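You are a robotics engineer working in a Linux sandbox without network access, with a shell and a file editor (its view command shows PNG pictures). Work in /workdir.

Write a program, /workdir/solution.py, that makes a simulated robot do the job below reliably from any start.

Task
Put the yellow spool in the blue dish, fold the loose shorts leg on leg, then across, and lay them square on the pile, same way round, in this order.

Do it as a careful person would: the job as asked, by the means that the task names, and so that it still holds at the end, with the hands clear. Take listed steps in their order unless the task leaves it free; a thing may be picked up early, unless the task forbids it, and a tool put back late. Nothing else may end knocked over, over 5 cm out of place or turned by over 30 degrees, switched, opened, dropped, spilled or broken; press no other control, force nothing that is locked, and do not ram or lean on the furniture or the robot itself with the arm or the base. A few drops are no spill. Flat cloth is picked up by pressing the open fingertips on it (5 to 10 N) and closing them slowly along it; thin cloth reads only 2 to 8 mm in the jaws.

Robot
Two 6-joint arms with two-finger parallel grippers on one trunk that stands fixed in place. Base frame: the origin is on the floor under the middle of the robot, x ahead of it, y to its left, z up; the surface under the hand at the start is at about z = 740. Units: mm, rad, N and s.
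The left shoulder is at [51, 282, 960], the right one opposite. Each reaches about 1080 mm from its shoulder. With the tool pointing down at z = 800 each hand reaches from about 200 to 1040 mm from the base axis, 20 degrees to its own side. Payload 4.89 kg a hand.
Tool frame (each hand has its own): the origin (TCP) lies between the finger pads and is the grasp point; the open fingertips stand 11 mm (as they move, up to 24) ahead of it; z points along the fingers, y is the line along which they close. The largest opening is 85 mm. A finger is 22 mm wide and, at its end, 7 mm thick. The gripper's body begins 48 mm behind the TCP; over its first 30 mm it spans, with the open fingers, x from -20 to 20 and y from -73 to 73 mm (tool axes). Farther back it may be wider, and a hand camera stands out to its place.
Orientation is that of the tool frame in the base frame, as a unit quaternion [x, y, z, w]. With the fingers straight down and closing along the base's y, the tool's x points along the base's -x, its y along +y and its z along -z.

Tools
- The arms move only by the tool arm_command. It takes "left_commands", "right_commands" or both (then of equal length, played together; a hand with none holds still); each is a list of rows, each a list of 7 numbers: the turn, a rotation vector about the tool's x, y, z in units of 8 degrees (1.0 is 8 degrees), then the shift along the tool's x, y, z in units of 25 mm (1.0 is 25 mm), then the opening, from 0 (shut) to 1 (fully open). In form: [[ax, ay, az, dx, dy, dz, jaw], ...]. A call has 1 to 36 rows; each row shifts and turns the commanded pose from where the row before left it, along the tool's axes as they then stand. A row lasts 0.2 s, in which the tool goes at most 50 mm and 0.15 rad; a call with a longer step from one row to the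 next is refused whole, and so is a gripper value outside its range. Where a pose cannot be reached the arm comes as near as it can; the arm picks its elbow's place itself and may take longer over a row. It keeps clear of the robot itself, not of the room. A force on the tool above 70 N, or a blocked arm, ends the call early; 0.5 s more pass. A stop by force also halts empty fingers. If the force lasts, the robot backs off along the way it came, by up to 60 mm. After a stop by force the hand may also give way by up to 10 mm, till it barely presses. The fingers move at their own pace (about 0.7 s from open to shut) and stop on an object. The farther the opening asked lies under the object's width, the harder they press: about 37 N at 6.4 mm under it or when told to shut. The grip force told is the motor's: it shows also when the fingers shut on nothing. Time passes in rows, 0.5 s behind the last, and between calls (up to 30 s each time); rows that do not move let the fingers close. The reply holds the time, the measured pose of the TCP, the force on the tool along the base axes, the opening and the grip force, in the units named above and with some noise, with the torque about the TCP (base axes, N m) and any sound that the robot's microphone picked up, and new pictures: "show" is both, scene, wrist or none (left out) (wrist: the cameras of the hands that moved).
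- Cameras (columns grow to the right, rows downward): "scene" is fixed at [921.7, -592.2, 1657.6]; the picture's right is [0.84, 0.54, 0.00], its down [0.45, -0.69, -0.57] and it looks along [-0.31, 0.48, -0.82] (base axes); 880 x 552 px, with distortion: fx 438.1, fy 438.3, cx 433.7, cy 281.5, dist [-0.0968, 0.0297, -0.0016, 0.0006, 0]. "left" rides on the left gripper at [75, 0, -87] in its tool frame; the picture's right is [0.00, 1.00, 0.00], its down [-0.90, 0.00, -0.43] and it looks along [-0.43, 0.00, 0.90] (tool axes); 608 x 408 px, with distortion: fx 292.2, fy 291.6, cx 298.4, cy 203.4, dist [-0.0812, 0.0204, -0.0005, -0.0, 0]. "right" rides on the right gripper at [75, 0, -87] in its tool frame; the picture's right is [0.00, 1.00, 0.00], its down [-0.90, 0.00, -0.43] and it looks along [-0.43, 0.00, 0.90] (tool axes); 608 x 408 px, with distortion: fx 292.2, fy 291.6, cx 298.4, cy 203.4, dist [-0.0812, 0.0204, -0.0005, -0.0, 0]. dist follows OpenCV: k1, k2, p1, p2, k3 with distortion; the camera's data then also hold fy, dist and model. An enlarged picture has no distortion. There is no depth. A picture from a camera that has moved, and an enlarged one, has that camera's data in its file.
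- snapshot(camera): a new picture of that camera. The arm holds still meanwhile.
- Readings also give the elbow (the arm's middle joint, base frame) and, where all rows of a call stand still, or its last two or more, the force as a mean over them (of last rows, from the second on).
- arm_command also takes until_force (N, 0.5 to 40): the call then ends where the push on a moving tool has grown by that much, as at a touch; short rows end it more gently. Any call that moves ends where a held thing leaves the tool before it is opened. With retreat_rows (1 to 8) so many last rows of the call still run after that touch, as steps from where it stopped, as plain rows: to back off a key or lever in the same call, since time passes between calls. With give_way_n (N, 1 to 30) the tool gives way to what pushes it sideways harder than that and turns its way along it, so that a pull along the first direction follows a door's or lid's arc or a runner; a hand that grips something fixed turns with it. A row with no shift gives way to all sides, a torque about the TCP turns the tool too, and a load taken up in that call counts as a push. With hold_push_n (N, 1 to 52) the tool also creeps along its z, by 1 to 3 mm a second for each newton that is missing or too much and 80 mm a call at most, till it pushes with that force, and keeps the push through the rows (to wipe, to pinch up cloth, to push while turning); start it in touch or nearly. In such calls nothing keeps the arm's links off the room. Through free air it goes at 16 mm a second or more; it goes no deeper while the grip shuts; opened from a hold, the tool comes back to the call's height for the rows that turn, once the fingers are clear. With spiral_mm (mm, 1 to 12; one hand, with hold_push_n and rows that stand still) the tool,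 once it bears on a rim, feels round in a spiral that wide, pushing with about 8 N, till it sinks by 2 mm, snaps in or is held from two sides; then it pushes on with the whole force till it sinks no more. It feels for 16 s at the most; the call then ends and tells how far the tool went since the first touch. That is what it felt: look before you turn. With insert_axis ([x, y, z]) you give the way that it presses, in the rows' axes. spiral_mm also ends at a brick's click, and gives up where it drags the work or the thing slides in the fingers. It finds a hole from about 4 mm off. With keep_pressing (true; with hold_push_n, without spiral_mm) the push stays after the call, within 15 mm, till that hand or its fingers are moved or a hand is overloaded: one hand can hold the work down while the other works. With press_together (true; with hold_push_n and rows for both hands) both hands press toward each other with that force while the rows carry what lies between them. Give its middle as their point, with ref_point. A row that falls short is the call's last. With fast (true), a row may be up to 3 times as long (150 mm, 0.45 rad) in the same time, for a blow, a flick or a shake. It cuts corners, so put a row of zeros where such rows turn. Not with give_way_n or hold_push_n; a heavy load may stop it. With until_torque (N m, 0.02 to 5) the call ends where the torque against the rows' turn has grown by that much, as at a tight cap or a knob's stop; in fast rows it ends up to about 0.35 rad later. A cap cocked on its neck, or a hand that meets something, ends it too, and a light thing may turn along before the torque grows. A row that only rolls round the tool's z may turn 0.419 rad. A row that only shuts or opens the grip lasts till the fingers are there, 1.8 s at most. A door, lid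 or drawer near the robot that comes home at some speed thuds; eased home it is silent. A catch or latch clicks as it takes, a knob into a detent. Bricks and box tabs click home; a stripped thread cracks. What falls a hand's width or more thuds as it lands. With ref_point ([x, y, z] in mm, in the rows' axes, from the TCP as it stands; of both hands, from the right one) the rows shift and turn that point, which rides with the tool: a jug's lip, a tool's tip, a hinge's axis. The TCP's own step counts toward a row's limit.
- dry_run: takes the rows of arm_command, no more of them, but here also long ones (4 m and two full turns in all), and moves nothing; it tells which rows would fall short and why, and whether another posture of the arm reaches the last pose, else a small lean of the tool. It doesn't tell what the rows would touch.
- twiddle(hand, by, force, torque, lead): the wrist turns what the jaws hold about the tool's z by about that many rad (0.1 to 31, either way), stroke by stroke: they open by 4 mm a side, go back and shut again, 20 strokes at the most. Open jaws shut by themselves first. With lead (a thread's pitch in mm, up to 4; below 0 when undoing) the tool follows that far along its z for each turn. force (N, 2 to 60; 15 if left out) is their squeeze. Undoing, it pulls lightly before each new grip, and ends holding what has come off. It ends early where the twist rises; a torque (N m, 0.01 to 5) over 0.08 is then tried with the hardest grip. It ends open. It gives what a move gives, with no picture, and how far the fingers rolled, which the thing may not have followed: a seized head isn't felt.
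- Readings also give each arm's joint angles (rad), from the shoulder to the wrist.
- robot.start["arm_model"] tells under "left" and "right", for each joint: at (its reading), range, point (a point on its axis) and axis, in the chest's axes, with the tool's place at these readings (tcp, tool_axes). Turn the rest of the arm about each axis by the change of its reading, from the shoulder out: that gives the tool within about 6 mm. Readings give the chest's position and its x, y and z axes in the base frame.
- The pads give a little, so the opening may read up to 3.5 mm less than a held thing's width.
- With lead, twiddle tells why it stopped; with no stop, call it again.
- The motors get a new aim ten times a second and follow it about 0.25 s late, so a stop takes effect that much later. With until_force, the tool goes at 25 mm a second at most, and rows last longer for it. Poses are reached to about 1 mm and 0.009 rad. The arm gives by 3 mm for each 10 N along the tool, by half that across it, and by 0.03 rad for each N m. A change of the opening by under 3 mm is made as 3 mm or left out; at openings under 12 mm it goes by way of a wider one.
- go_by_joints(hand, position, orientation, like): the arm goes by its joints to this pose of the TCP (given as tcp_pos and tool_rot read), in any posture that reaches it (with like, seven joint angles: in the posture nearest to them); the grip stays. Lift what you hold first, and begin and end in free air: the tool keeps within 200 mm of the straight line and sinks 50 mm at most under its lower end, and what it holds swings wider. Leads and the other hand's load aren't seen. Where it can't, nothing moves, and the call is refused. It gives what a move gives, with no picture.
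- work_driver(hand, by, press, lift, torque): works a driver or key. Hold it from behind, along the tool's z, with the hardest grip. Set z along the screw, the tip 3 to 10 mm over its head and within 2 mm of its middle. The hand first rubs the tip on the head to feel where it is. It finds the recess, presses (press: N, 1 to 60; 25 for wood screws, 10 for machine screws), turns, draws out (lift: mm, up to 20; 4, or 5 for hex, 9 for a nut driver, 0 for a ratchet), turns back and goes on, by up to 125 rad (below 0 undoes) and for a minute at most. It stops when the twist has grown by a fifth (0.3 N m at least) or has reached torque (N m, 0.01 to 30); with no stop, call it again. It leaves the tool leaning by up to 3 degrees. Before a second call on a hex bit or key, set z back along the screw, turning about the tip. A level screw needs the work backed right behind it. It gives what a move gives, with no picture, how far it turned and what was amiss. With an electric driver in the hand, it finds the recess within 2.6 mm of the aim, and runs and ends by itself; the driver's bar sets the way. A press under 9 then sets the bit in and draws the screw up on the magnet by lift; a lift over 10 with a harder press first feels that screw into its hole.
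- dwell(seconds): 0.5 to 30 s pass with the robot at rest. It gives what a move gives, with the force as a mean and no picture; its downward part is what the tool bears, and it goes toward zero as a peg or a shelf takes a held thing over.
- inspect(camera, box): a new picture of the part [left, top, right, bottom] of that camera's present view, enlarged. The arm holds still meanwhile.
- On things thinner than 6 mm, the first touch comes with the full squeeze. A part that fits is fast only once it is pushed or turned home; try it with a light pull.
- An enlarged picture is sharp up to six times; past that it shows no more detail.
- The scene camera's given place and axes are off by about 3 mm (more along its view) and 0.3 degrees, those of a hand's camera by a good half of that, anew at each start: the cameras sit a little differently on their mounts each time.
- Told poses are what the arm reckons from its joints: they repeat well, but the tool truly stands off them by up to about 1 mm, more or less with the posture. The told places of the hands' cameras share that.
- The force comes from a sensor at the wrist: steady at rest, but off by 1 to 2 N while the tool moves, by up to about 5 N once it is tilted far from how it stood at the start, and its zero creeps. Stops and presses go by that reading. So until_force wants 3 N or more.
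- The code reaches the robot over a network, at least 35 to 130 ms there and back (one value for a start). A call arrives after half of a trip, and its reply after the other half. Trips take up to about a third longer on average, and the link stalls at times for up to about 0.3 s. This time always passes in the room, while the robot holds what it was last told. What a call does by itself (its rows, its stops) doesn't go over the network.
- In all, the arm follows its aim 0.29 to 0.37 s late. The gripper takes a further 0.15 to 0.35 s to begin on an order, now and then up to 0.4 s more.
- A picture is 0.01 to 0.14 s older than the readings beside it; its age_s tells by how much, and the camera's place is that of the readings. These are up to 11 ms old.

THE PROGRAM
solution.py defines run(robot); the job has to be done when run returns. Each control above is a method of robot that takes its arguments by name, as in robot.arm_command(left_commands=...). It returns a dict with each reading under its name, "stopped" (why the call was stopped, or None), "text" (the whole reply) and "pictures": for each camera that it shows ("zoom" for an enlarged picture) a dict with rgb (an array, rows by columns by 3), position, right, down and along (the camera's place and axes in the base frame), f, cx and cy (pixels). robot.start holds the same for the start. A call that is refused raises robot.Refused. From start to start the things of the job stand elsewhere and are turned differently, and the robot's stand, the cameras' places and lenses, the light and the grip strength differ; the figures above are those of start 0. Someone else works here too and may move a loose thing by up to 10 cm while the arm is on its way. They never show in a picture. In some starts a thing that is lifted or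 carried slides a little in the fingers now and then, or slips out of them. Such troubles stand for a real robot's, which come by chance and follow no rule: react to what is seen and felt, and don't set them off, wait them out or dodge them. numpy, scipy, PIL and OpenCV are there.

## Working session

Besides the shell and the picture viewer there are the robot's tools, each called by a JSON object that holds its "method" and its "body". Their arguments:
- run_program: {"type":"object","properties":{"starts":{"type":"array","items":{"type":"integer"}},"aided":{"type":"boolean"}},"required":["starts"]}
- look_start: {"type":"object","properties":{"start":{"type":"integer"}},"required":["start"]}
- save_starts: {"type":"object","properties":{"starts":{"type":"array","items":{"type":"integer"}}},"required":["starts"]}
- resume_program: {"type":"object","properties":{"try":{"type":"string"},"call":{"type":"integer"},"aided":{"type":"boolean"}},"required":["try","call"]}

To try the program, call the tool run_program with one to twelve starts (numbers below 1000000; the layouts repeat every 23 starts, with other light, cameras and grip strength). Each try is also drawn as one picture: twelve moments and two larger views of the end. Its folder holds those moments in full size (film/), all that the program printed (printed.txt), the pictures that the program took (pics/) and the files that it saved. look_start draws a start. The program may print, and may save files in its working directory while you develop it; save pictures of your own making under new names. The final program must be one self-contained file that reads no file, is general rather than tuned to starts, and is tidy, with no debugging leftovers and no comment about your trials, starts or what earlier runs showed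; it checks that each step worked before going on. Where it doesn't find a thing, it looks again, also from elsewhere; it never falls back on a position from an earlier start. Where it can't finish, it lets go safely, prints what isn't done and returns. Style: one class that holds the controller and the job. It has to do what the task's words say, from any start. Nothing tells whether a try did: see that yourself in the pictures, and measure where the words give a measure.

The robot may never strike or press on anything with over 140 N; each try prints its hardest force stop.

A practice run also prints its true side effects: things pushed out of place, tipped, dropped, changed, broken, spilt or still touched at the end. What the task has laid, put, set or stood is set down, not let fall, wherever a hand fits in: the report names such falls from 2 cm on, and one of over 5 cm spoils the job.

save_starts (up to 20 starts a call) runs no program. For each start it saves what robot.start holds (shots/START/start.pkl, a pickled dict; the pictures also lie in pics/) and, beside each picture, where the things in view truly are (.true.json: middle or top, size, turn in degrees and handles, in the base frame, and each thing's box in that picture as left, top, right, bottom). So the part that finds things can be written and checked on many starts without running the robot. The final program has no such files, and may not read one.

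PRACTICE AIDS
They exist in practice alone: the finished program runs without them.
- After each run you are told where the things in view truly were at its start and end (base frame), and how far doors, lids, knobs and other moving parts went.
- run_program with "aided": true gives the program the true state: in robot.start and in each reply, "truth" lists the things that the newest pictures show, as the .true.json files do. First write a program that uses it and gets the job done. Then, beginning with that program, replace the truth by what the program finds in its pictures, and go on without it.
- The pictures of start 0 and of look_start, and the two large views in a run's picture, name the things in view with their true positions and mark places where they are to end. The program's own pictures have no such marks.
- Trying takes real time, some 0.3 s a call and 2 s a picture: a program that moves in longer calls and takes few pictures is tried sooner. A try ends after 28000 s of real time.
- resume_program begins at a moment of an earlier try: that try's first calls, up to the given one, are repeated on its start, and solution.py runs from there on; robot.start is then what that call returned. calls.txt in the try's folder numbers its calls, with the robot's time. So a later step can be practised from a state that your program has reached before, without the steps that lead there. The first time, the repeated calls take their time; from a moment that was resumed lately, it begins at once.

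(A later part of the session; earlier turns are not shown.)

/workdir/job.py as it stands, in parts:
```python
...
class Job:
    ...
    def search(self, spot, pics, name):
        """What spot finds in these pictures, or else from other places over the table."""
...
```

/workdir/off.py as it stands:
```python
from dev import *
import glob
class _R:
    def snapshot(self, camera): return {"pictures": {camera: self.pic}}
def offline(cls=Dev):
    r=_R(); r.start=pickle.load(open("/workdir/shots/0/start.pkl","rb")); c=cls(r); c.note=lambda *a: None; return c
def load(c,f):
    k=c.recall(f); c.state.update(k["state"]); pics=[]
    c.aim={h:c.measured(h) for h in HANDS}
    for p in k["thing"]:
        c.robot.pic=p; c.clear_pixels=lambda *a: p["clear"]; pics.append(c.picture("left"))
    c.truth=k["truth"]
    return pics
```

```bash
cd /workdir; python3 v/sum.py runs/036_start{310,293,290,347,301,324} | grep -v "^     " | cut -c1-1500; grep -h "tug" runs/036_start*/log.txt | cut -c1-200; grep -H "pile plan" runs/036_start*/log.txt | cut -c1-330; N=4 python3 v/p.py 380 runs/036_start{286,287,290,298,299,301,316,324,339,293,347}; cat v/p.py
```

```text
runs/036_start310 | 39 k4 S278/42 e[] trail trail !stopped in row 10 (right hand): the held thing left th | 88 k8 S235/62 e[] trail trail lay590 | 176 k14 S150/137 e[s] lay590 | 202 k16 S195/145 e[w] lay287 | 228 k18 S87/188 e[s,s,w] lay419 | 257 k20 S79/184 e[s,s,w] | 281 k22 S94/187 e[w,s,s] !the shorts are not in the hand | 322 k24 S263/46 e[] trail trail lay590 | 393 k30 S133/183 e[w,s,s] lay297 | 422 k32 S29/224 br[(44,140),(58,108)] | 444 k34 br[(16,32),(16,32)] FOLD thin pinch left 2.9 | 494 k37 H40/113 S131/114 e[s] !the shorts are not in the hand CRASH
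runs/036_start293 | 33 k2 S273/41 e[] trail trail !stopped in row 7 (right hand): the held thing left the | 83 k6 S226/62 e[] trail trail lay590 | 159 k12 S149/175 e[s,s,w] | 184 k14 S153/162 e[w,s,s,w] lay272 | 211 k16 S30/226 br[(42,128),(58,92)] | 233 k18 br[(12,32),(12,32)] FOLD | 263 k21 H17/119 flaps 0.0 FOLD | 289 k24 F23/76 F7/71 PILE (array([0., 0.]), [0, 12, 12, 36, 39, 45 
runs/036_start290 | 40 k4 S274/41 e[] trail trail !stopped in row 8 (right hand): the held thing left the | 94 k8 S234/56 e[] !the shorts are not in the hand | 123 k10 S236/56 e[] trail trail lay590 | 198 k16 S138/143 e[s] lay590 | 225 k18 S162/164 e[w] | 250 k20 S181/148 e[w] lay282 | 276 k22 S37/219 br[(44,144),(58,116)] | 297 k24 br[(36,32),(36,32)] FOLD | 330 k27 H9/114 flaps 0.0 FOLD | 354 k30 F23/71 F7/71 PILE (array([0., 0.]), [0, 0, 0, 9, 15, 18, 2 
runs/036_start347 | 35 k4 S272/41 e[] trail trail lay590 | 99 k10 S134/147 e[s] !70N lay590 | 126 k12 S157/175 e[w,s,s] lay272 | 151 k14 S51/227 br[(44,148),(57,116)] | 174 k16 br[(20,32),(20,32)] FOLD | 199 k19 H11/115 flaps 0.0 FOLD | 222 k22 F24/73 F5/73 PILE (array([-10.,  50.]), [0, 0, 18, 39, 42, 
runs/036_start301 | 36 k4 S275/40 e[] trail trail !stopped in row 6 (right hand): the held thing left the | 87 k8 S190/72 e[w] | 108 k10 S169/88 e[w,w] lay337 | 135 k12 S180/118 e[w,w] trail trail lay590 | 203 k18 S132/150 e[s] lay590 | 232 k20 S166/164 e[w] lay269 | 258 k22 S21/212 br[(42,60),(56,32)] | 278 k24 br[(0,32),(0,32)] FOLD | 307 k27 H15/114 flaps 0.0 FOLD | 332 k30 F30/73 F6/72 PILE (array([-10.,  50.]), [0, 21, 21, 39, 42 
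runs/036_start324 | 36 k4 S279/40 e[] trail trail lay590 | 113 k10 S164/174 e[s,w] lay270 | 139 k12 S83/173 e[s,s,w,s] lay590 | 168 k14 S156/175 e[s,w,s] lay252 | 192 k16 S65/191 br[(44,144),(58,120)] | 212 k18 br[(36,32),(36,32)] FOLD | 240 k21 H12/115 flaps 0.0 FOLD | 262 k24 F26/74 F6/71 PILE (array([-8., 45.]), [0, 0, 24, 42, 45, 4 
[ 1834  224.7] tug left [804. 230.] 91 150 [56. 71.]
[ 1382  158.9] tug right [903.  70.] -97 150 [81. 51.]
[  608   87.1] tug right [683. 147.] -70 150 [94. 58.]
[ 2198  257.1] tug left [671. 346.] 8 150 [79. 49.]
runs/036_start286/log.txt:[ 2336  250.2] pile plan (array([ 0., 20.]), [0, 15, 15, 15, 15, 15, 15, 15, 15, 18], 0, [(32, -8), (-12, 20)], [[50, 47, 47, 47, 47, 50, 47, 52, 50, 56], [3, 3, 3, 3, 3, 3, 3, 4, 7, 23]]) (array([ 330.5, -625.5]), 11.886761294860184) {'left': array([ 31., -22.]), 'right': array([  23., -242.])}
runs/036_start287/log.txt:[ 2120  247.2] pile plan (array([0., 0.]), [0, 0, 3, 15, 21, 30, 33, 36, 39, 39], 0, [(28, 20), (-12, 20)], [[64, 64, 64, 64, 63, 58, 51, 40, 40, 34], [3, 3, 3, 3, 3, 3, 3, 15, 20, 23]]) (array([ 539.2, -461.8]), -18.074893794851594) {'left': array([ 31., -22.]), 'right': array([  23., -242.])}
runs/036_start290/log.txt:[ 2920  359.5] pile plan (array([0., 0.]), [0, 0, 0, 9, 15, 18, 21, 24, 27, 27], 0, [(28, 20), (-12, 20)], [[63, 63, 60, 57, 54, 48, 42, 38, 33, 34], [3, 3, 3, 3, 3, 3, 5, 18, 20, 23]]) (array([ 527.1, -459.4]), -5.178537663989861) {'left': array([ 31., -22.]), 'right': array([  23., -242.])}
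runs/036_start293/log.txt:[ 2648  294.3] pile plan (array([0., 0.]), [0, 12, 12, 36, 39, 45, 45, 48, 48, 48], 0, [(28, 20), (-12, 20)], [[64, 64, 56, 56, 53, 58, 53, 52, 48, 43], [23, 16, 16, 11, 3, 3, 3, 6, 9, 23]]) (array([ 696.2, -383.3]), -14.56913878574577) {'left': array([ 31., -22.]), 'right': array([  23., -242.])}
runs/036_start298/log.txt:[ 2684  308.8] pile plan (array([ 0., 25.]), [0, 15, 24, 27, 27, 30, 33, 33, 36, 39], 0, [(32, 20), (-12, 20)], [[60, 60, 68, 60, 67, 59, 55, 56, 58, 56], [11, 11, 3, 3, 3, 3, 3, 3, 7, 23]]) (array([ 583. , -511.5]), -2.3155181855327207) {'left': array([ 31., -22.]), 'right': array([  23., -242.])}
runs/036_start299/log.txt:[ 2071  229.4] pile plan (array([0., 0.]), [0, 0, 0, 6, 9, 12, 15, 15, 18, 21], 0, [(20, 20), (-12, 20)], [[41, 38, 35, 35, 32, 28, 26, 25, 26, 28], [3, 3, 3, 3, 0, 3, 9, 18, 20, 23]]) (array([ 440.6, -474.6]), 6.146941570081649) {'left': array([ 31., -22.]), 'right': array([  23., -242.])}
runs/036_start301/log.txt:[ 3011  337.4] pile plan (array([-10.,  50.]), [0, 21, 21, 39, 42, 42, 45, 48, 48, 48], 0, [(28, 20), (-12, 20)], [[67, 67, 56, 64, 62, 58, 53, 55, 49, 43], [3, 3, 3, 3, 3, 3, 3, 3, 3, 23]]) (array([ 576.5, -511.9]), -22.705478392427533) {'left': array([ 31., -22.]), 'right': array([  23., -242.])}
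runs/036_start316/log.txt:[ 2228  238.0] pile plan (array([0., 0.]), [0, 0, 3, 36, 36, 39, 45, 45, 48, 48], 0, [(28, 20), (-12, 20)], [[64, 56, 64, 56, 62, 57, 53, 54, 46, 43], [23, 16, 16, 3, 3, 3, 3, 15, 20, 23]]) (array([ 691.7, -384.8]), -13.919688771590334) {'left': array([ 31., -22.]), 'right': array([  23., -242.])}
runs/036_start324/log.txt:[ 2343  267.1] pile plan (array([-8., 45.]), [0, 0, 24, 42, 45, 45, 48, 48, 48, 48], 0, [(28, 20), (-12, 20)], [[71, 71, 64, 56, 62, 58, 54, 56, 52, 43], [3, 3, 3, 3, 3, 3, 3, 3, 20, 23]]) (array([ 579.4, -509.8]), -22.6534170613974) {'left': array([ 31., -22.]), 'right': array([  23., -242.])}
runs/036_start339/log.txt:[ 2005  215.9] pile plan (array([0., 0.]), [0, 0, 18, 39, 42, 42, 45, 48, 48, 48], 0, [(28, 20), (-12, 20)], [[67, 64, 56, 64, 62, 58, 53, 54, 52, 43], [23, 16, 16, 11, 3, 3, 3, 3, 20, 23]]) (array([ 695.8, -389.5]), -14.307237065830694) {'left': array([ 31., -22.]), 'right': array([  23., -242.])}
runs/036_start347/log.txt:[ 1985  226.9] pile plan (array([-10.,  50.]), [0, 0, 18, 39, 42, 42, 45, 48, 48, 48], 0, [(28, 20), (-12, 20)], [[67, 67, 64, 64, 62, 58, 53, 54, 52, 43], [3, 3, 3, 3, 3, 3, 3, 3, 20, 23]]) (array([ 576.3, -512.8]), -22.900577156486385) {'left': array([ 31., -22.]), 'right': array([  23., -242.])}
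036_start286/k_26 off [ 1. -1.] -0.3 misfit 15 over(near,right,far,left) [-4. -6.  4. -1.] area 69136.0 | true [[176, -272], [183, -253], [274, -172], [242, -179], [260, -10]] 810.0
036_start286/k_26 10 [ 168. -280.]
036_start287/k_26 off [ 2. -7.] -5.8 misfit 18 over(near,right,far,left) [ 5.  4. 16. -3.] area 72564.0 | true [[140, -288], [162, -295], [277, -201], [254, -212], [284, -43]] 812.0
036_start287/k_26 6 [ 151. -293.]
036_start287/k_28 off [ 0. -7.] -1.0 misfit 19 over(near,right,far,left) [ 1.  3.  8. -4.] area 69188.0 | true [[140, -288], [162, -295], [281, -180], [260, -193], [262, -17]] 813.0
036_start287/k_28 7 [ 151. -293.]
036_start290/k_34 off [-3. -8.] -3.9 misfit 16 over(near,right,far,left) [ 2. -4.  6. -3.] area 67380.0 | true [[161, -274], [173, -275], [253, -210], [240, -199], [270, -36]] 811.0
036_start290/k_34 3 [ 165. -288.]
036_start298/k_30 off [-10.  17.] 5.2 misfit 15 over(near,right,far,left) [ 15. -25.  -4.  21.] area 71904.0 | true [[158, -259], [201, -242], [263, -144], [242, -160], [243, 11]] 812.0
036_start298/k_30 28 [ 172. -258.]
036_start298/k_32 off [-6.  9.] -0.2 misfit 21 over(near,right,far,left) [  7. -26.  -4.   8.] area 70320.0 | true [[158, -259], [201, -242], [268, -157], [248, -180], [257, -19]] 811.0
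036_start298/k_32 28 [ 170. -259.]
036_start298/k_34 off [-5.  5.] 0.6 misfit 22 over(near,right,far,left) [  4. -23.  -2.   4.] area 69520.0 | true [[155, -262], [191, -261], [271, -159], [253, -182], [257, -19]] 810.0
036_start298/k_34 19 [ 174. -266.]
036_start299/k_24 off [ 1. -2.] -0.3 misfit 10 over(near,right,far,left) [-3. -4.  3.  1.] area 69812.0 | true [[189, -263], [188, -279], [257, -205], [255, -199], [269, -16]] 805.0
036_start299/k_24 -2 [ 174. -289.]
036_start301/k_34 off [-30.  20.] 12.6 misfit 20 over(near,right,far,left) [ 35. -21. -26.  45.] area 69228.0 | true [[179, -216], [183, -241], [239, -95], [219, -126], [192, 42]] 806.0
036_start301/k_34 36 [ 161. -254.]
036_start301/k_36 off [-27.  11.] 11.2 misfit 19 over(near,right,far,left) [ 34. -17. -22.  37.] area 69200.0 | true [[177, -224], [185, -265], [246, -102], [227, -134], [194, 35]] 809.0
036_start301/k_36 24 [ 164. -266.]
036_start301/k_38 off [-7. -0.] -0.3 misfit 25 over(near,right,far,left) [ 14. -17.   8.  -3.] area 71252.0 | true [[177, -225], [185, -269], [276, -153], [245, -166], [259, -21]] 816.0
036_start301/k_38 18 [ 174. -268.]
036_start316/k_24 off [-1.  1.] 0.4 misfit 31 over(near,right,far,left) [ -2. -11.  -5.  -0.] area 67416.0 | true [[153, -223], [206, -261], [258, -169], [248, -191], [259, -9]] 812.0
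036_start316/k_24 24 [ 177. -261.]
036_start324/k_28 off [-22.   9.] 5.6 misfit 37 over(near,right,far,left) [ 27. -18. -21.  13.] area 68400.0 | true [[176, -233], [183, -233], [244, -140], [230, -166], [228, -6]] 808.0
036_start324/k_28 42 [ 164. -246.]
036_start324/k_30 off [-15.  -3.] 7.2 misfit 20 over(near,right,far,left) [ 22.  -4. -10.  -1.] area 68560.0 | true [[182, -266], [195, -262], [255, -145], [243, -173], [230, -12]] 808.0
036_start324/k_30 19 [ 157. -275.]
036_start324/k_32 off [-5. -3.] 3.1 misfit 22 over(near,right,far,left) [14. -4. -2. -3.] area 70012.0 | true [[182, -266], [196, -263], [267, -161], [256, -183], [261, -31]] 809.0
036_start324/k_32 20 [ 157. -274.]
036_start339/k_22 off [ 2. -2.] -0.7 misfit 20 over(near,right,far,left) [-3. -5.  9. -4.] area 70296.0 | true [[179, -209], [178, -269], [275, -170], [243, -200], [269, -22]] 806.0
036_start339/k_22 11 [ 164. -280.]
036_start293/k_28 off [-1.  6.] 2.1 misfit 61 over(near,right,far,left) [ -4. -17.  -5.   9.] area 62948.0 | true [[181, -212], [177, -182], [204, -160], [251, -173], [250, 1]] 820.0
036_start293/k_28 63 [ 151. -228.]
036_start293/k_30 off [-0.  3.] 1.1 misfit 49 over(near,right,far,left) [ -6. -15.  -6.   9.] area 63464.0 | true [[189, -226], [176, -182], [204, -160], [249, -198], [252, -24]] 818.0
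036_start293/k_30 43 [ 137. -258.]
036_start293/k_32 off [-1.  3.] 0.9 misfit 50 over(near,right,far,left) [ -6. -15.  -6.   9.] area 63552.0 | true [[189, -226], [176, -182], [204, -160], [249, -198], [252, -24]] 818.0
036_start293/k_32 46 [ 137. -255.]
036_start347/k_26 off [-32.  15.] 9.7 misfit 37 over(near,right,far,left) [ 38. -17. -38.  28.] area 67952.0 | true [[160, -200], [187, -205], [231, -119], [225, -151], [206, 29]] 814.0
036_start347/k_26 58 [ 120. -251.]
036_start347/k_28 off [-29.   7.] 12.2 misfit 29 over(near,right,far,left) [ 39. -14. -30.  24.] area 68228.0 | true [[163, -199], [191, -235], [236, -120], [233, -155], [198, 21]] 810.0
036_start347/k_28 42 [ 143. -258.]
036_start347/k_30 off [-10.  -2.] 1.8 misfit 48 over(near,right,far,left) [ 21. -11.  -4.   0.] area 70340.0 | true [[163, -199], [194, -239], [261, -154], [257, -195], [246, -22]] 818.0
036_start347/k_30 44 [ 148. -253.]
import sys,re; sys.path.insert(0,"/workdir")
from off import *
c=offline(); ims=[]; c.show=lambda *a,**k: None; px=int(sys.argv[1])
for d in sys.argv[2:]:
    fs=sorted(glob.glob(d+"/k_*_pile.pkl"))
    for i,f in enumerate(fs[:int(os.environ.get("N",99))]):
        pics=load(c,f); c.look_at_pile=lambda: pics; c.note=lambda *a: None
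        log=open(d+"/log.txt").read(); n=int(f.split("k_")[1].split("_")[0])
        if n==1 or re.search(rf"kept {n} pile\n[^\n]*\] fit",log): c.bare_pile=c.chart(pics,44); continue
        try: view,cloth=c.shorts_on_pile()
        except RuntimeError as e: print(f,e); continue
        o,a,m=c.fit(FOLDED,cloth,[c.target[1]]); c.note=lambda *a: print(f[5:-9],*a[1:]); c.pile_note(view,cloth,o,a,m); pull=c.hem_pull(cloth) or c.pull_plan(o,a,c.overhangs(cloth))
        k=px/440; P=placed(np.dstack(np.meshgrid(np.linspace(350,-90,px),np.linspace(100,-340,px),indexing="ij")),*c.target)
        u,v,_=project(pics[0],np.dstack([P,np.full(P.shape[:2],784)])); im=cv2.remap(pics[0]["rgb"],u.astype(np.float32),v.astype(np.float32),cv2.INTER_CUBIC).astype(np.float32)
        im=np.ascontiguousarray((np.clip(im/np.percentile(im,85),0,1)**.6*255).astype(np.uint8)[...,::-1]); q=lambda p: np.int32(np.round(((100,350)-np.array(p)[...,::-1])*k))
        cv2.polylines(im,[q(FOLDED)],True,(0,0,255),1); cv2.polylines(im,[q(local(outline(cloth),*c.target))],True,(0,200,0),1)
        if pull: cv2.arrowedLine(im,*(tuple(q(local(p,*c.target)).tolist()) for p in (pull[0],pull[0]+pull[2])),(0,200,255),2)
        t=c.true_cloth()
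        if t:
            for p,col in zip(t["own_corners"]+[t["neck"]],[(0,0,255),(0,128,255),(255,255,0),(255,0,0),(255,0,255)]): cv2.circle(im,tuple(q(local(p[:2],*c.target)).tolist()),3,col,-1)
        cv2.putText(im,f[5:-9],(3,14),0,0.45,(255,0,0),1); ims.append(im)
        if os.environ.get("D"): ims.append(np.dstack([np.clip(sample(c.dbg,P)*150,0,255).astype(np.uint8)]*3))
n=1920//px; ims+=[np.zeros_like(ims[0])]*(-len(ims)%min(n,len(ims)))
cv2.imwrite("v/s.jpg",np.vstack([np.hstack(ims[i:i+n]) for i in range(0,len(ims),n)]))
```

View /workdir/v/s.jpg

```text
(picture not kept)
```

```bash
cd /workdir; python3 zoom.py v/a.jpg 400 320 runs/036_start310/k_{16,18,20,22,24,30,32,34,37}_look.pkl runs/036_start290/k_{08,18,20,22}_look.pkl runs/036_start293/k_{12,14,16}_look.pkl runs/036_start301/k_{08,10,12}_look.pkl; grep -n -v "kept\|truth" runs/036_start310/log.txt | awk -F'[][]' '{print}' | sed -n '95,150p' | cut -c1-260
```

```text
114:[ 1967  228.4] fit 18 [594.7 350.2] -89.30407030914657 misfit 86.73564749570119 area 188124.0
115:[ 1967  228.4] edges [('seam', np.float64(1.04), [[846.0, 260.0], [373.0, 306.0]]), ('seam', np.float64(0.76), [[388.0, -99.0], [841.0, -68.0]]), ('waist', np.float64(0.68), [[841.0, -68.0], [846.0, 260.0]])]
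116:[ 1972  232.7]  cmd 13  L[830, -48, 837] g45.6 F[-1.0, -0.4, 0.4] R[407, -88, 836] g45.6 F[-0.3, -0.4, 0.6] miss 2  
117:[ 1978  234.1]  cmd 3  L[831, -47, 767] g45.6 F[-1.1, -0.5, 0.5] R[406, -90, 766] g45.6 F[0.2, 0.1, 0.8] miss 3  
118:[ 2013  237.1]  cmd 8 {'hold_push_n': 8.0} L[817, -50, 768] g6.7 F[-0.1, -0.6, 10.8] R[416, -88, 766] g4.0 F[-1.3, 0.8, 8.7] miss 3  
119:[ 2029  238.3]  cmd 2  L[816, -48, 791] g6.4 F[-0.7, 0.0, -0.7] R[414, -89, 793] g3.5 F[0.3, 0.2, -0.7] miss 7  
120:[ 2075  241.7]  cmd 13 {'fast': True} L[921, 232, 1242] g5.1 F[-1.7, -1.2, -1.3] R[883, -172, 1247] g3.2 F[0.2, 0.0, -1.5] miss 8  
121:[ 2092  243.4]  cmd 14 {'until_force': 4} L[923, 243, 1242] g5.1 F[-2.0, -3.5, -1.6] R[882, -182, 1246] g3.5 F[0.2, 2.1, -1.1] miss 128 stopped in row 3 (left hand): the force on the tool changed by as much as was asked; the commanded pose now lies on the 
122:[ 2092  243.4] lay [375.  75.] -5 span 419.85041778640345
123:[ 2152  248.2]  cmd 20  L[394, 287, 773] g5.1 F[0.7, -5.7, 6.8] R[358, -137, 771] g3.5 F[2.3, 4.0, 3.2] miss 5  
124:[ 2189  252.1]  cmd 4  L[393, 287, 850] g40.0 F[-1.4, 0.2, -0.2] R[358, -137, 849] g40.3 F[-0.3, -0.5, -0.3] miss 3  
125:[ 2195  257.1]  cmd 15  L[648, 260, 1307] g85.1 F[-1.0, 0.0, 0.1] R[602, -142, 1303] g85.1 F[-0.1, 0.1, -0.3] miss 1  
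128:[ 2197  257.1] fit 18 [531.9 328.4] -83.08608625648388 misfit 79.44075042001953 area 183888.0
129:[ 2198  257.1] edges [('seam', np.float64(0.95), [[385.0, 303.0], [365.0, -152.0]]), ('seam', np.float64(0.94), [[824.0, -81.0], [671.0, 346.0]]), ('waist', np.float64(0.61), [[671.0, 346.0], [385.0, 303.0]])]
130:[ 2198  257.1] tug left [671. 346.] 8 150 [79. 49.]
131:[ 2201  260.7]  cmd 10  R[429, -520, 1145] g85.1 F[0.3, 0.6, 0.0] miss 5  
132:[ 2204  263.6]  cmd 10  L[657, 332, 837] g46.4 F[-0.4, -0.3, 0.4] miss 5  
133:[ 2211  265.0]  cmd 3  L[658, 333, 767] g46.4 F[-1.5, -0.4, 0.5] miss 6  
134:[ 2307  272.6]  cmd 8 {'hold_push_n': 8.0} L[658, 333, 768] g6.7 F[-0.4, -1.1, 7.3] miss 5  
135:[ 2323  273.7]  cmd 2  L[658, 333, 794] g4.8 F[-1.2, -0.9, -0.8] miss 4  
136:[ 2354  276.2]  cmd 8  L[805, 355, 794] g4.8 F[-2.1, -0.9, 0.0] miss 4  
137:[ 2371  278.4]  cmd 4  L[806, 355, 873] g40.0 F[-0.5, -0.5, 0.0] miss 4  
138:[ 2375  281.2]  cmd 10  L[651, 297, 1300] g85.1 F[-1.1, -0.4, 0.1] R[573, -97, 1303] g85.1 F[-0.5, -0.4, 0.5] miss 4  
141:[ 2378  281.2] fit 18 [638.7 371. ] -89.95245931743345 misfit 93.75137793413188 area 186732.0
142:[ 2378  281.2] edges [('waist', np.float64(1.16), [[812.0, 368.0], [484.0, 373.0]]), ('seam', np.float64(1.14), [[484.0, 373.0], [396.0, -91.0]]), ('seam', np.float64(0.95), [[811.0, -87.0], [812.0, 368.0]])]
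143:[ 2382  285.1]  cmd 11  L[797, 351, 832] g46.1 F[-1.0, 0.2, 0.2] R[408, -76, 836] g46.1 F[0.1, -0.6, 0.4] miss 4  
144:[ 2390  286.5]  cmd 3  L[798, 351, 764] g46.4 F[-1.5, 0.3, 5.1] R[409, -77, 766] g46.1 F[-0.2, 0.1, 1.3] miss 4  
145:[ 2518  295.5]  cmd 8 {'hold_push_n': 8.0} L[797, 350, 766] g7.7 F[-0.6, -0.7, 8.4] R[409, -75, 766] g6.7 F[-1.4, -0.1, 8.6] miss 3  
146:[ 2544  297.3]  cmd 2  L[796, 350, 793] g6.7 F[-1.1, -0.4, -0.7] R[410, -75, 794] g2.4 F[-0.1, -0.2, 0.0] miss 4  
147:[ 2584  300.6]  cmd 12 {'fast': True} L[927, 313, 1246] g6.4 F[-2.0, -2.1, -1.9] R[878, -258, 1247] g1.9 F[-0.1, 0.2, -1.9] miss 5  
148:[ 2616  303.5]  cmd 6 {'until_force': 4} L[932, 365, 1247] g0.0 F[-1.6, -1.0, 0.3] R[874, -310, 1247] g1.9 F[-0.1, -0.8, -2.1] miss 4 stopped in row 6 (left hand): the held thing left the tool; the commanded pose is now the measured one 
149:[ 2616  303.5] ERROR the shorts are not in the hand
150:[ 2632  305.6]  cmd 2  L[932, 366, 1247] g51.2 F[-1.4, -0.5, -0.3] miss 1  
151:[ 2654  308.7]  cmd 12  L[430, 520, 1139] g51.2 F[-1.3, -0.7, 0.1] miss 1  
152:[ 2724  315.9]  cmd 32  R[520, 121, 795] g1.9 F[0.4, -0.6, 10.9] miss 5  
153:[ 2776  319.1]  cmd 4  R[519, 120, 870] g40.0 F[-0.2, -0.8, -0.2] miss 1  
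154:[ 2789  321.9]  cmd 10  L[618, 310, 1301] g85.1 F[-0.6, -0.3, 0.4] R[538, -70, 1301] g85.1 F[-0.3, -0.5, 0.0] miss 1  
157:[ 2792  321.9] fit 18 [405.6 424.9] -59.99166865208432 misfit 263.3999343535377 area 46112.0
158:[ 2792  321.9] edges []
159:[ 2796  325.6]  cmd 11  R[430, -519, 1140] g85.1 F[-0.5, -0.2, 0.2] miss 1  
160:[ 2798  328.2]  cmd 9  L[539, 139, 915] g85.1 F[-0.9, -0.5, 0.1] miss 0  
161:[ 2844  333.2]  cmd 5  L[539, 139, 815] g4.5 F[-1.2, 0.1, 0.5] miss 1  
162:[ 2859  334.4]  cmd 2  L[539, 139, 875] g4.0 F[-1.0, -0.1, -0.2] miss 1  
163:[ 2859  334.4] trail left [520. 480.] 90.0 0.0
164:[ 2937  342.7]  cmd 33 {'fast': True} L[520, 480, 990] g4.0 F[-0.2, -1.1, -1.1] R[544, 25, 1128] g85.1 F[0.5, 0.0, -0.4] miss 2  
167:[ 2968  346.6]  cmd 9  R[464, 62, 836] g46.1 F[-0.1, -0.3, 0.3] miss 1  
168:[ 2978  347.9]  cmd 3  R[464, 61, 767] g46.1 F[-0.1, 0.0, 0.7] miss 1  
169:[ 3007  351.5]  cmd 8 {'hold_push_n': 8.0} R[464, 62, 766] g2.4 F[0.0, -0.6, 9.0] miss 1  
170:[ 3018  352.7]  cmd 2  R[463, 61, 793] g2.4 F[0.1, 0.2, 0.3] miss 4  
171:[ 3036  354.8]  cmd 3  L[520, 480, 1050] g60.0 F[-1.0, 0.1, -0.2] R[463, 62, 852] g2.4 F[-0.9, 0.3, -0.8] miss 4  
172:[ 3036  354.8] trail right [ 520. -450.] -90.0 0.0
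173:[ 3097  362.5]  cmd 30 {'fast': True} L[542, 42, 1128] g85.1 F[-2.3, 0.0, 0.3] R[517, -450, 1078] g2.4 F[-0.5, 0.1, -0.8] miss 3  
176:[ 3124  366.9]  cmd 12  L[508, 55, 836] g46.4 F[-1.0, 0.0, 0.5] miss 1  
177:[ 3133  368.3]  cmd 3  L[509, 55, 766] g46.4 F[-0.9, -0.7, 0.6] miss 1  
178:[ 3166  371.9]  cmd 8 {'hold_push_n': 8.0} L[510, 55, 767] g3.2 F[-1.1, -0.5, 7.0] miss 2  
179:[ 3178  373.0]  cmd 2  L[509, 55, 794] g3.2 F[-1.0, -0.6, -0.2] miss 4  
```

View /workdir/v/a.jpg

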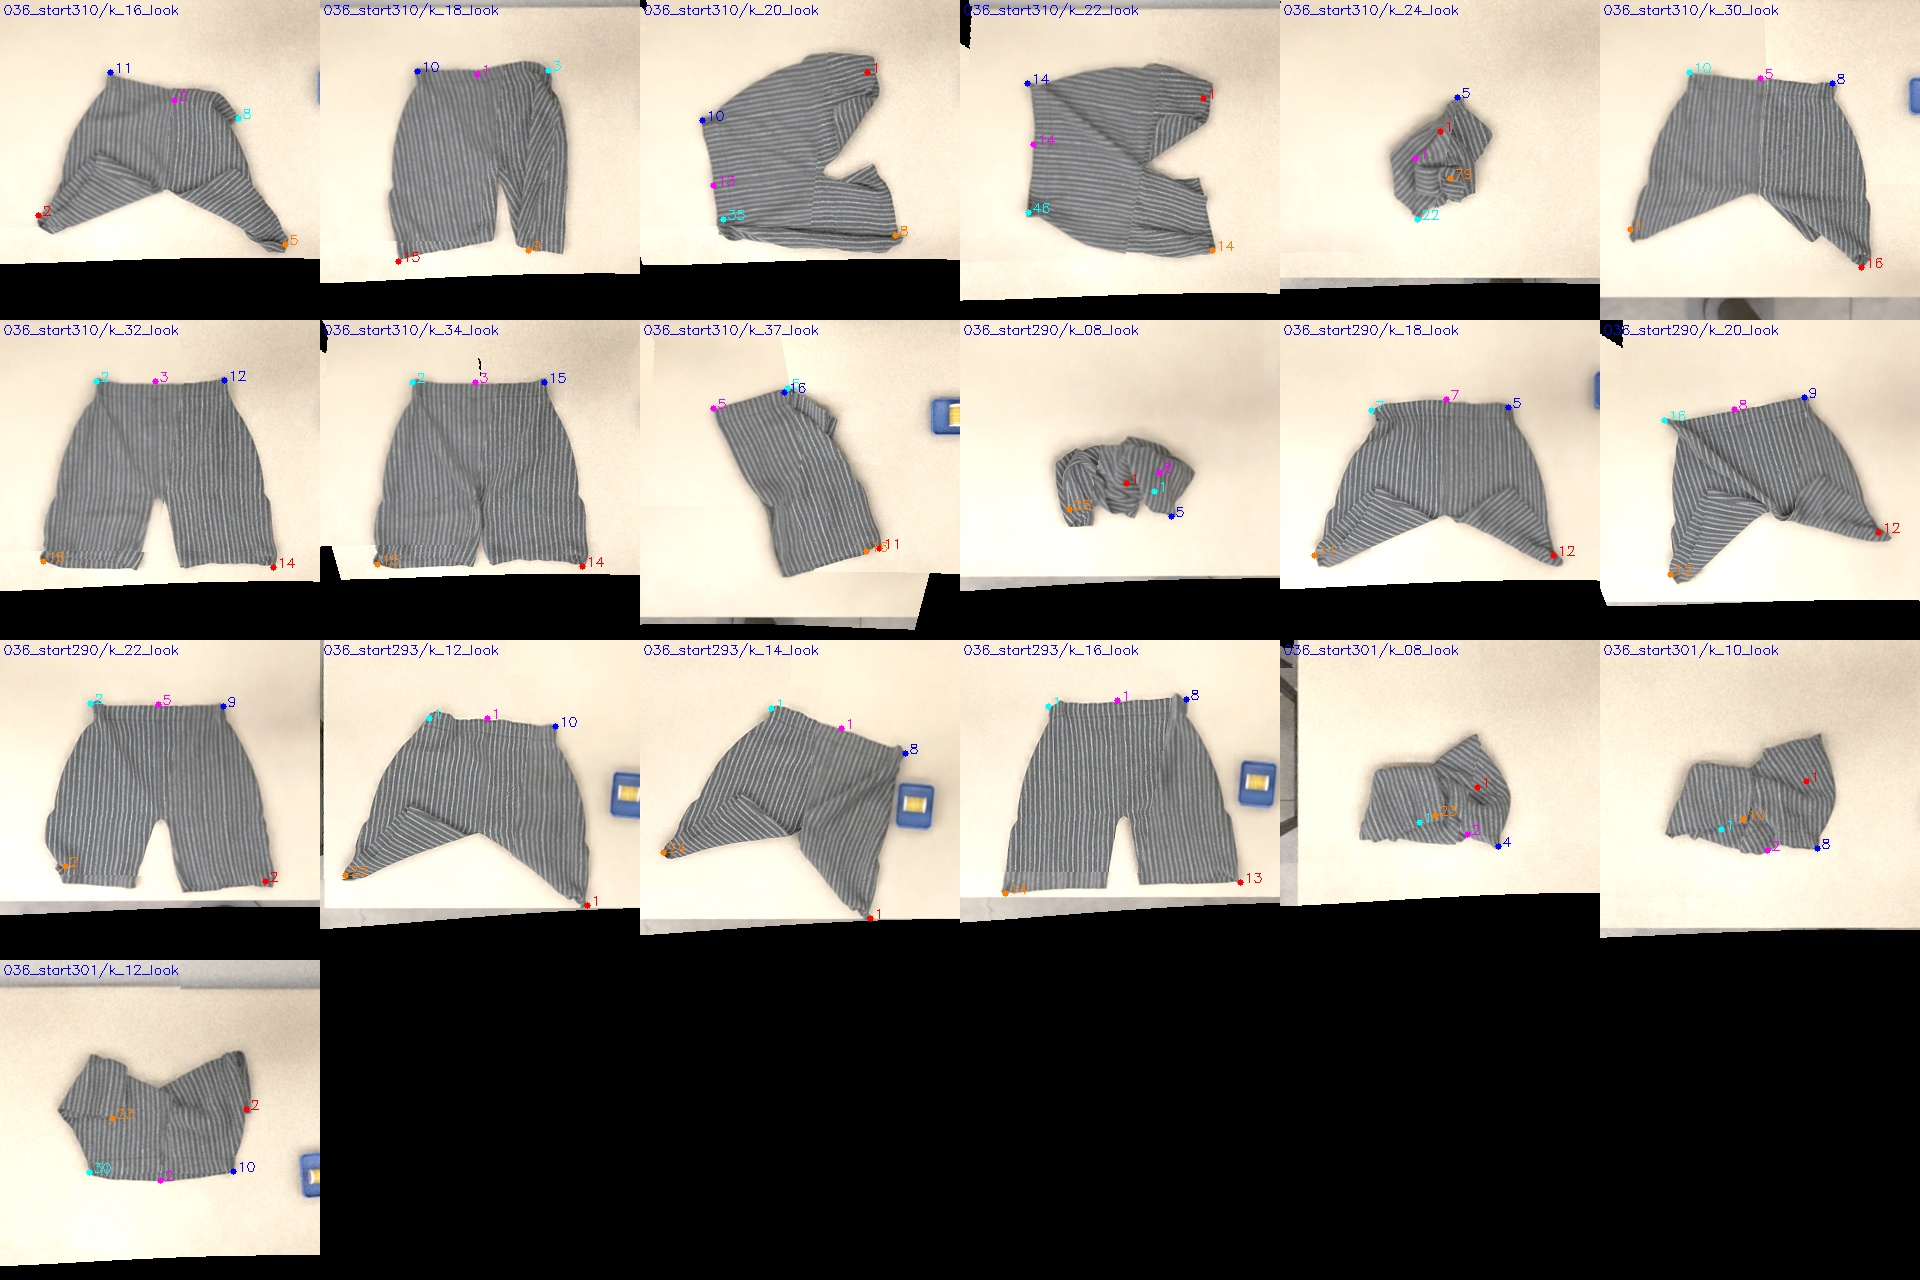

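```bash
cd /workdir; cat > v/f.py <<'E'
import glob,re
for d in sorted(glob.glob("runs/0[23]*_start*")):
    try: L=open(d+"/log.txt").read().split("\n")
    except: continue
    for i,l in enumerate(L):
        if re.search(r"\] fold ",l):
            prev=[x for x in L[max(0,i-8):i] if "bridge" in x]
            kind="A" if prev else "B"
            gs=[];res=None;thin=[]
            for m in L[i+1:i+30]:
                if "thin pinch" in m: thin.append(m.split("thin pinch")[1])
                if " cmd" in m: gs.append(re.findall(r" g([\d.]+)",m))
                if "] fit" in m: res=re.search(r"misfit ([\d.]+)",m)[1][:4]; break
                if "ERROR" in m: res=m[-50:]; break
            print(d[5:],kind,gs[2:5],thin,res)
E
python3 v/f.py | grep " A " ; python3 v/f.py | grep " B " | awk '{print $1,$3,$4,$5,$6,$9,$10,$11,$12,$NF}' | column -c 200; for s in 310 293; do grep " cmd" runs/036_start$s/log.txt | awk -F'[][ ]+' 'NR%20==0{print $2,$3}' | tr '\n' ';'; echo; done
```

```text
024_start30 A [['7.5', '5.5'], ['5.2', '2.9'], ['5.2', '2.9']] [] 56.5
024_start32 A [['8.2', '5.3'], ['7.9', '2.3'], ['6.3', '2.3']] [] 69.4
024_start32 A [['6.9', '4.0'], ['4.3', '3.6'], ['4.3', '3.6']] [] 14.6
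024_start33 A [['6.8', '2.7'], ['5.1', '2.7'], ['4.4', '2.7']] [] 31.1
024_start33 A [['7.5', '3.1'], ['7.5', '3.1'], ['7.5', '3.1']] [] 13.9
024_start34 A [['6.7', '3.6'], ['4.3', '3.6'], ['4.3', '3.6']] [] 14.1
024_start37 A [['7.2', '4.8'], ['6.8', '4.4'], ['4.8', '4.4']] [] 16.1
024_start40 A [['5.6', '7.2'], ['4.8', '3.2'], ['4.8', '3.2']] [] 18.5
024_start43 A [['7.6', '5.2'], ['7.6', '4.4'], ['7.1', '4.4']] [] 70.2
025_start48 A [['8.8', '4.4'], ['8.8', '4.4'], ['6.8', '4.4']] [] 32.6
025_start49 A [['7.2', '6.8'], ['6.4', '5.2'], ['4.4', '5.2']] [] 30.4
025_start51 A [['5.0', '3.6'], ['4.3', '3.6'], ['4.3', '3.6']] [] 34.6
025_start53 A [['5.7', '5.2'], ['5.2', '4.7'], ['5.2', '4.7']] [] 35.3
025_start55 A [['6.3', '4.0'], ['6.3', '3.6'], ['6.3', '3.6']] [] 31.1
025_start60 A [['9.7', '8.1'], ['9.7', '0.0']] [] e tool; the commanded pose is now the measured one
025_start66 A [['10.5', '4.5'], ['9.4', '4.5'], ['4.9', '4.5']] [] 32.6
025_start66 A [['7.3', '7.3'], ['6.3', '4.9']] [] None
025_start68 A [['7.2', '3.6'], ['7.2', '3.6'], ['5.2', '3.6']] [] 22.8
028_start103 A [['4.8', '3.5'], ['4.8', '3.5'], ['4.4', '3.5']] [] 13.6
028_start109 A [['4.4', '3.6'], ['4.4', '3.6'], ['4.4', '3.6']] [] 14.6
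028_start114 A [['6.7', '4.5'], ['6.7', '3.9'], ['6.4', '3.9']] [] 10.5
028_start117 A [['8.0', '4.0'], ['7.1', '4.0'], ['7.1', '4.0']] [] 8.28
028_start132 A [['10.4', '3.6'], ['10.0', '3.6'], ['7.2', '3.6']] [] 10.0
028_start137 A [['7.2', '4.0'], ['6.8', '4.0'], ['6.5', '4.0']] [] 10.4
028_start71 A [['7.6', '4.3'], ['7.3', '4.1'], ['6.8', '4.1']] [] 10.3
028_start79 A [['10.8', '4.3'], ['10.8', '3.6'], ['5.0', '3.6']] [] 41.9
028_start79 A [['13.3', '14.0'], ['5.0', '9.7'], ['5.0', '4.0']] [] 12.3
028_start80 A [['8.3', '2.9'], ['8.1', '2.9'], ['8.1', '2.9']] [] 58.1
028_start80 A [['6.8', '3.6'], ['6.0', '3.6'], ['6.0', '3.6']] [] 6.02
028_start86 A [['9.6', '2.6'], ['9.6', '2.6'], ['4.8', '2.6']] [] 43.8
028_start86 A [] [] None
028_start91 A [['6.8', '4.1'], ['6.8', '4.1'], ['6.5', '4.1']] [] 9.22
028_start94 A [['8.8', '4.0'], ['8.5', '4.0'], ['4.3', '4.0']] [] 9.54
029_start138 A [['8.2', '4.3'], ['7.6', '4.3'], ['7.3', '4.3']] [] 71.8
029_start139 A [['6.8', '11.2'], ['6.5', '4.7'], ['5.9', '4.7']] [] 12.0
029_start140 A [['5.9', '3.7'], ['5.9', '3.7'], ['5.9', '3.7']] [] 12.4
029_start142 A [['5.6', '11.6'], ['5.2', '11.6'], ['5.2', '11.2']] [] 13.1
029_start145 A [['7.2', '4.8'], ['6.5', '4.3'], ['6.5', '4.3']] [] 9.71
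029_start146 A [['8.2', '4.4'], ['4.8', '4.4'], ['4.8', '4.4']] [] 12.8
029_start150 A [['8.2', '4.1'], ['7.1', '4.1'], ['7.1', '4.1']] [] 11.6
029_start155 A [['4.5', '4.5'], ['4.5', '4.5'], ['3.9', '4.5']] [] 14.7
029_start160 A [['8.8', '4.8'], ['8.4', '4.8'], ['8.4', '4.8']] [] 9.98
029_start163 A [['7.2', '3.6'], ['6.8', '3.6'], ['6.5', '3.6']] [] 17.0
029_start178 A [['4.8', '4.4'], ['4.8', '4.4'], ['4.8', '4.4']] [] 10.4
029_start186 A [['8.5', '3.7'], ['7.6', '3.7'], ['7.1', '3.7']] [] 8.55
035_start191 A [['7.1', '3.6'], ['6.4', '3.6'], ['4.8', '3.6']] [] 8.79
035_start195 A [['8.0', '4.2'], ['7.6', '4.2'], ['7.6', '4.2']] [] 16.4
035_start201 A [['6.3', '5.2'], ['6.3', '4.1'], ['5.9', '3.7']] [] 11.1
035_start206 A [['5.6', '3.6'], ['5.2', '3.6'], ['5.2', '3.6']] [] 10.2
035_start209 A [['6.8', '3.7'], ['6.8', '3.7'], ['6.8', '3.7']] [] 10.3
035_start218 A [['4.8', '3.9'], ['4.8', '3.9'], ['4.5', '3.9']] [] 13.4
035_start229 A [['10.4', '4.8'], ['10.4', '4.4'], ['10.0', '4.4']] [] 9.45
035_start247 A [['8.0', '11.2'], ['7.6', '10.8'], ['5.5', '4.4']] [] 8.78
035_start255 A [['5.2', '3.6'], ['5.2', '3.6'], ['4.8', '3.6']] [] 12.6
035_start278 A [['5.7', '8.1'], ['4.9', '4.9'], ['4.9', '4.9']] [] 14.6
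036_start286 A [['4.8', '6.4'], ['4.5', '4.0'], ['4.5', '4.0']] [] 15.6
036_start287 A [['8.8', '4.1'], ['8.8', '4.1'], ['7.5', '4.1']] [] 8.59
036_start290 A [['5.7', '3.6'], ['5.7', '3.6'], ['5.7', '3.6']] [] 9.15
036_start293 A [['6.5', '4.4'], ['5.1', '4.4'], ['5.1', '4.4']] [] 17.1
036_start298 A [['9.5', '4.5'], ['9.5', '4.0'], ['4.5', '4.0']] [] 9.31
036_start299 A [['6.8', '11.2'], ['4.7', '10.9'], ['4.7', '4.4']] [] 10.1
036_start301 A [['8.0', '6.8'], ['4.4', '4.4'], ['4.4', '4.4']] [] 14.9
036_start310 A [['4.5', '4.0'], ['2.9', '4.0'], ['42.9']] [' left 2.9'] 39.9
036_start316 A [['7.2', '4.4'], ['6.4', '4.4'], ['5.2', '4.4']] [] 11.0
036_start324 A [['4.8', '4.0'], ['4.8', '4.0'], ['4.8', '4.0']] [] 11.7
036_start339 A [['7.9', '6.0'], ['7.2', '4.3'], ['6.7', '4.3']] [] 18.5
036_start347 A [['4.8', '8.3'], ['4.5', '4.8'], ['4.5', '4.8']] [] 10.8
161 50.7;938 127.1;1676 196.9;2189 252.1;2789 321.9;3292 391.0;3653 459.9;4083 528.9;
379 60.5;948 119.2;1574 190.6;2265 255.4;3121 330.2;3524 397.1;4039 473.7;bash: column: command not found
```

```bash
cd /workdir; tail -32 runs/036_start310/log.txt | cut -c1-250; ls runs/036_start310 | head -80; ls runs/036_start310/pics | head; head -5 runs/036_start310/calls.txt | cut -c1-300; cat off.py
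```

```text
During handling of the above exception, another exception occurred:

Traceback (most recent call last):
  File "solution.py", line 7, in run
    job.work()
    ~~~~~~~~^^
  File "/workdir/job.py", line 1383, in work
    self.persist(step, times)
    ~~~~~~~~~~~~^^^^^^^^^^^^^
  File "/workdir/job.py", line 1367, in persist
    self.let_go()
    ~~~~~~~~~~~^^
  File "/workdir/job.py", line 1373, in let_go
    return self.put_down()
           ~~~~~~~~~~~~~^^
  File "/workdir/job.py", line 1001, in put_down
    self.carry_to_free_place(h)
    ~~~~~~~~~~~~~~~~~~~~~~~~^^^
  File "/workdir/job.py", line 1010, in carry_to_free_place
    self.release([h])
    ~~~~~~~~~~~~^^^^^
  File "/workdir/job.py", line 773, in release
    self.move({h: (None, None, opening / FULL_GAP) for h in hands}, *self.withdrawal({h: self.aim[h] for h in hands}))
    ~~~~~~~~~^^^^^^^^^^^^^^^^^^^^^^^^^^^^^^^^^^^^^^^^^^^^^^^^^^^^^^^^^^^^^^^^^^^^^^^^^^^^^^^^^^^^^^^^^^^^^^^^^^^^^^^^^
  File "/workdir/job.py", line 378, in move
    self.log_move(commands, options, miss)  #DEV
    ~~~~~~~~~~~~~^^^^^^^^^^^^^^^^^^^^^^^^^
  File "/workdir/dev.py", line 12, in log_move
    if time.time() - self.t0 > self.cap: raise TimeoutError
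                                         ^^^^^^^^^^^^^^^^^^
TimeoutError

calls.txt
film
film.png
k_04_look.pkl
k_06_tail.pkl
k_08_look.pkl
k_10_tail.pkl
k_12_tail.pkl
k_14_look.pkl
k_16_look.pkl
k_18_look.pkl
k_20_look.pkl
k_22_look.pkl
k_24_look.pkl
k_26_tail.pkl
k_28_tail.pkl
k_30_look.pkl
k_32_look.pkl
k_34_look.pkl
k_37_look.pkl
log.txt
m_01_survey.png
m_02_survey.png
m_03_survey.png
m_05_look.png
m_07_tail.png
m_09_look.png
m_11_tail.png
m_13_tail.png
m_15_look.png
m_17_look.png
m_19_look.png
m_21_look.png
m_23_look.png
m_25_look.png
m_27_tail.png
m_29_tail.png
m_31_look.png
m_33_look.png
m_35_look.png
m_38_look.png
p_36_hung_scene.jpg
pics
printed.txt
solution.py
000_left.json
000_left.png
000_right.json
000_right.png
000_scene.json
000_scene.png
002_left.json
002_left.png
003_right.json
003_right.png
1 2.4 s arm_command
2 2.5 s snapshot
3 2.7 s snapshot
4 4.3 s arm_command
5 4.5 s snapshot
from dev import *
import glob
class _R:
    def snapshot(self, camera): return {"pictures": {camera: self.pic}}
def offline(cls=Dev):
    r=_R(); r.start=pickle.load(open("/workdir/shots/0/start.pkl","rb")); c=cls(r); c.note=lambda *a: None; return c
def load(c,f):
    k=c.recall(f); c.state.update(k["state"]); pics=[]
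    c.aim={h:c.measured(h) for h in HANDS}
    for p in k["thing"]:
        c.robot.pic=p; c.clear_pixels=lambda *a: p["clear"]; pics.append(c.picture("left"))
    c.truth=k["truth"]
    return pics
```

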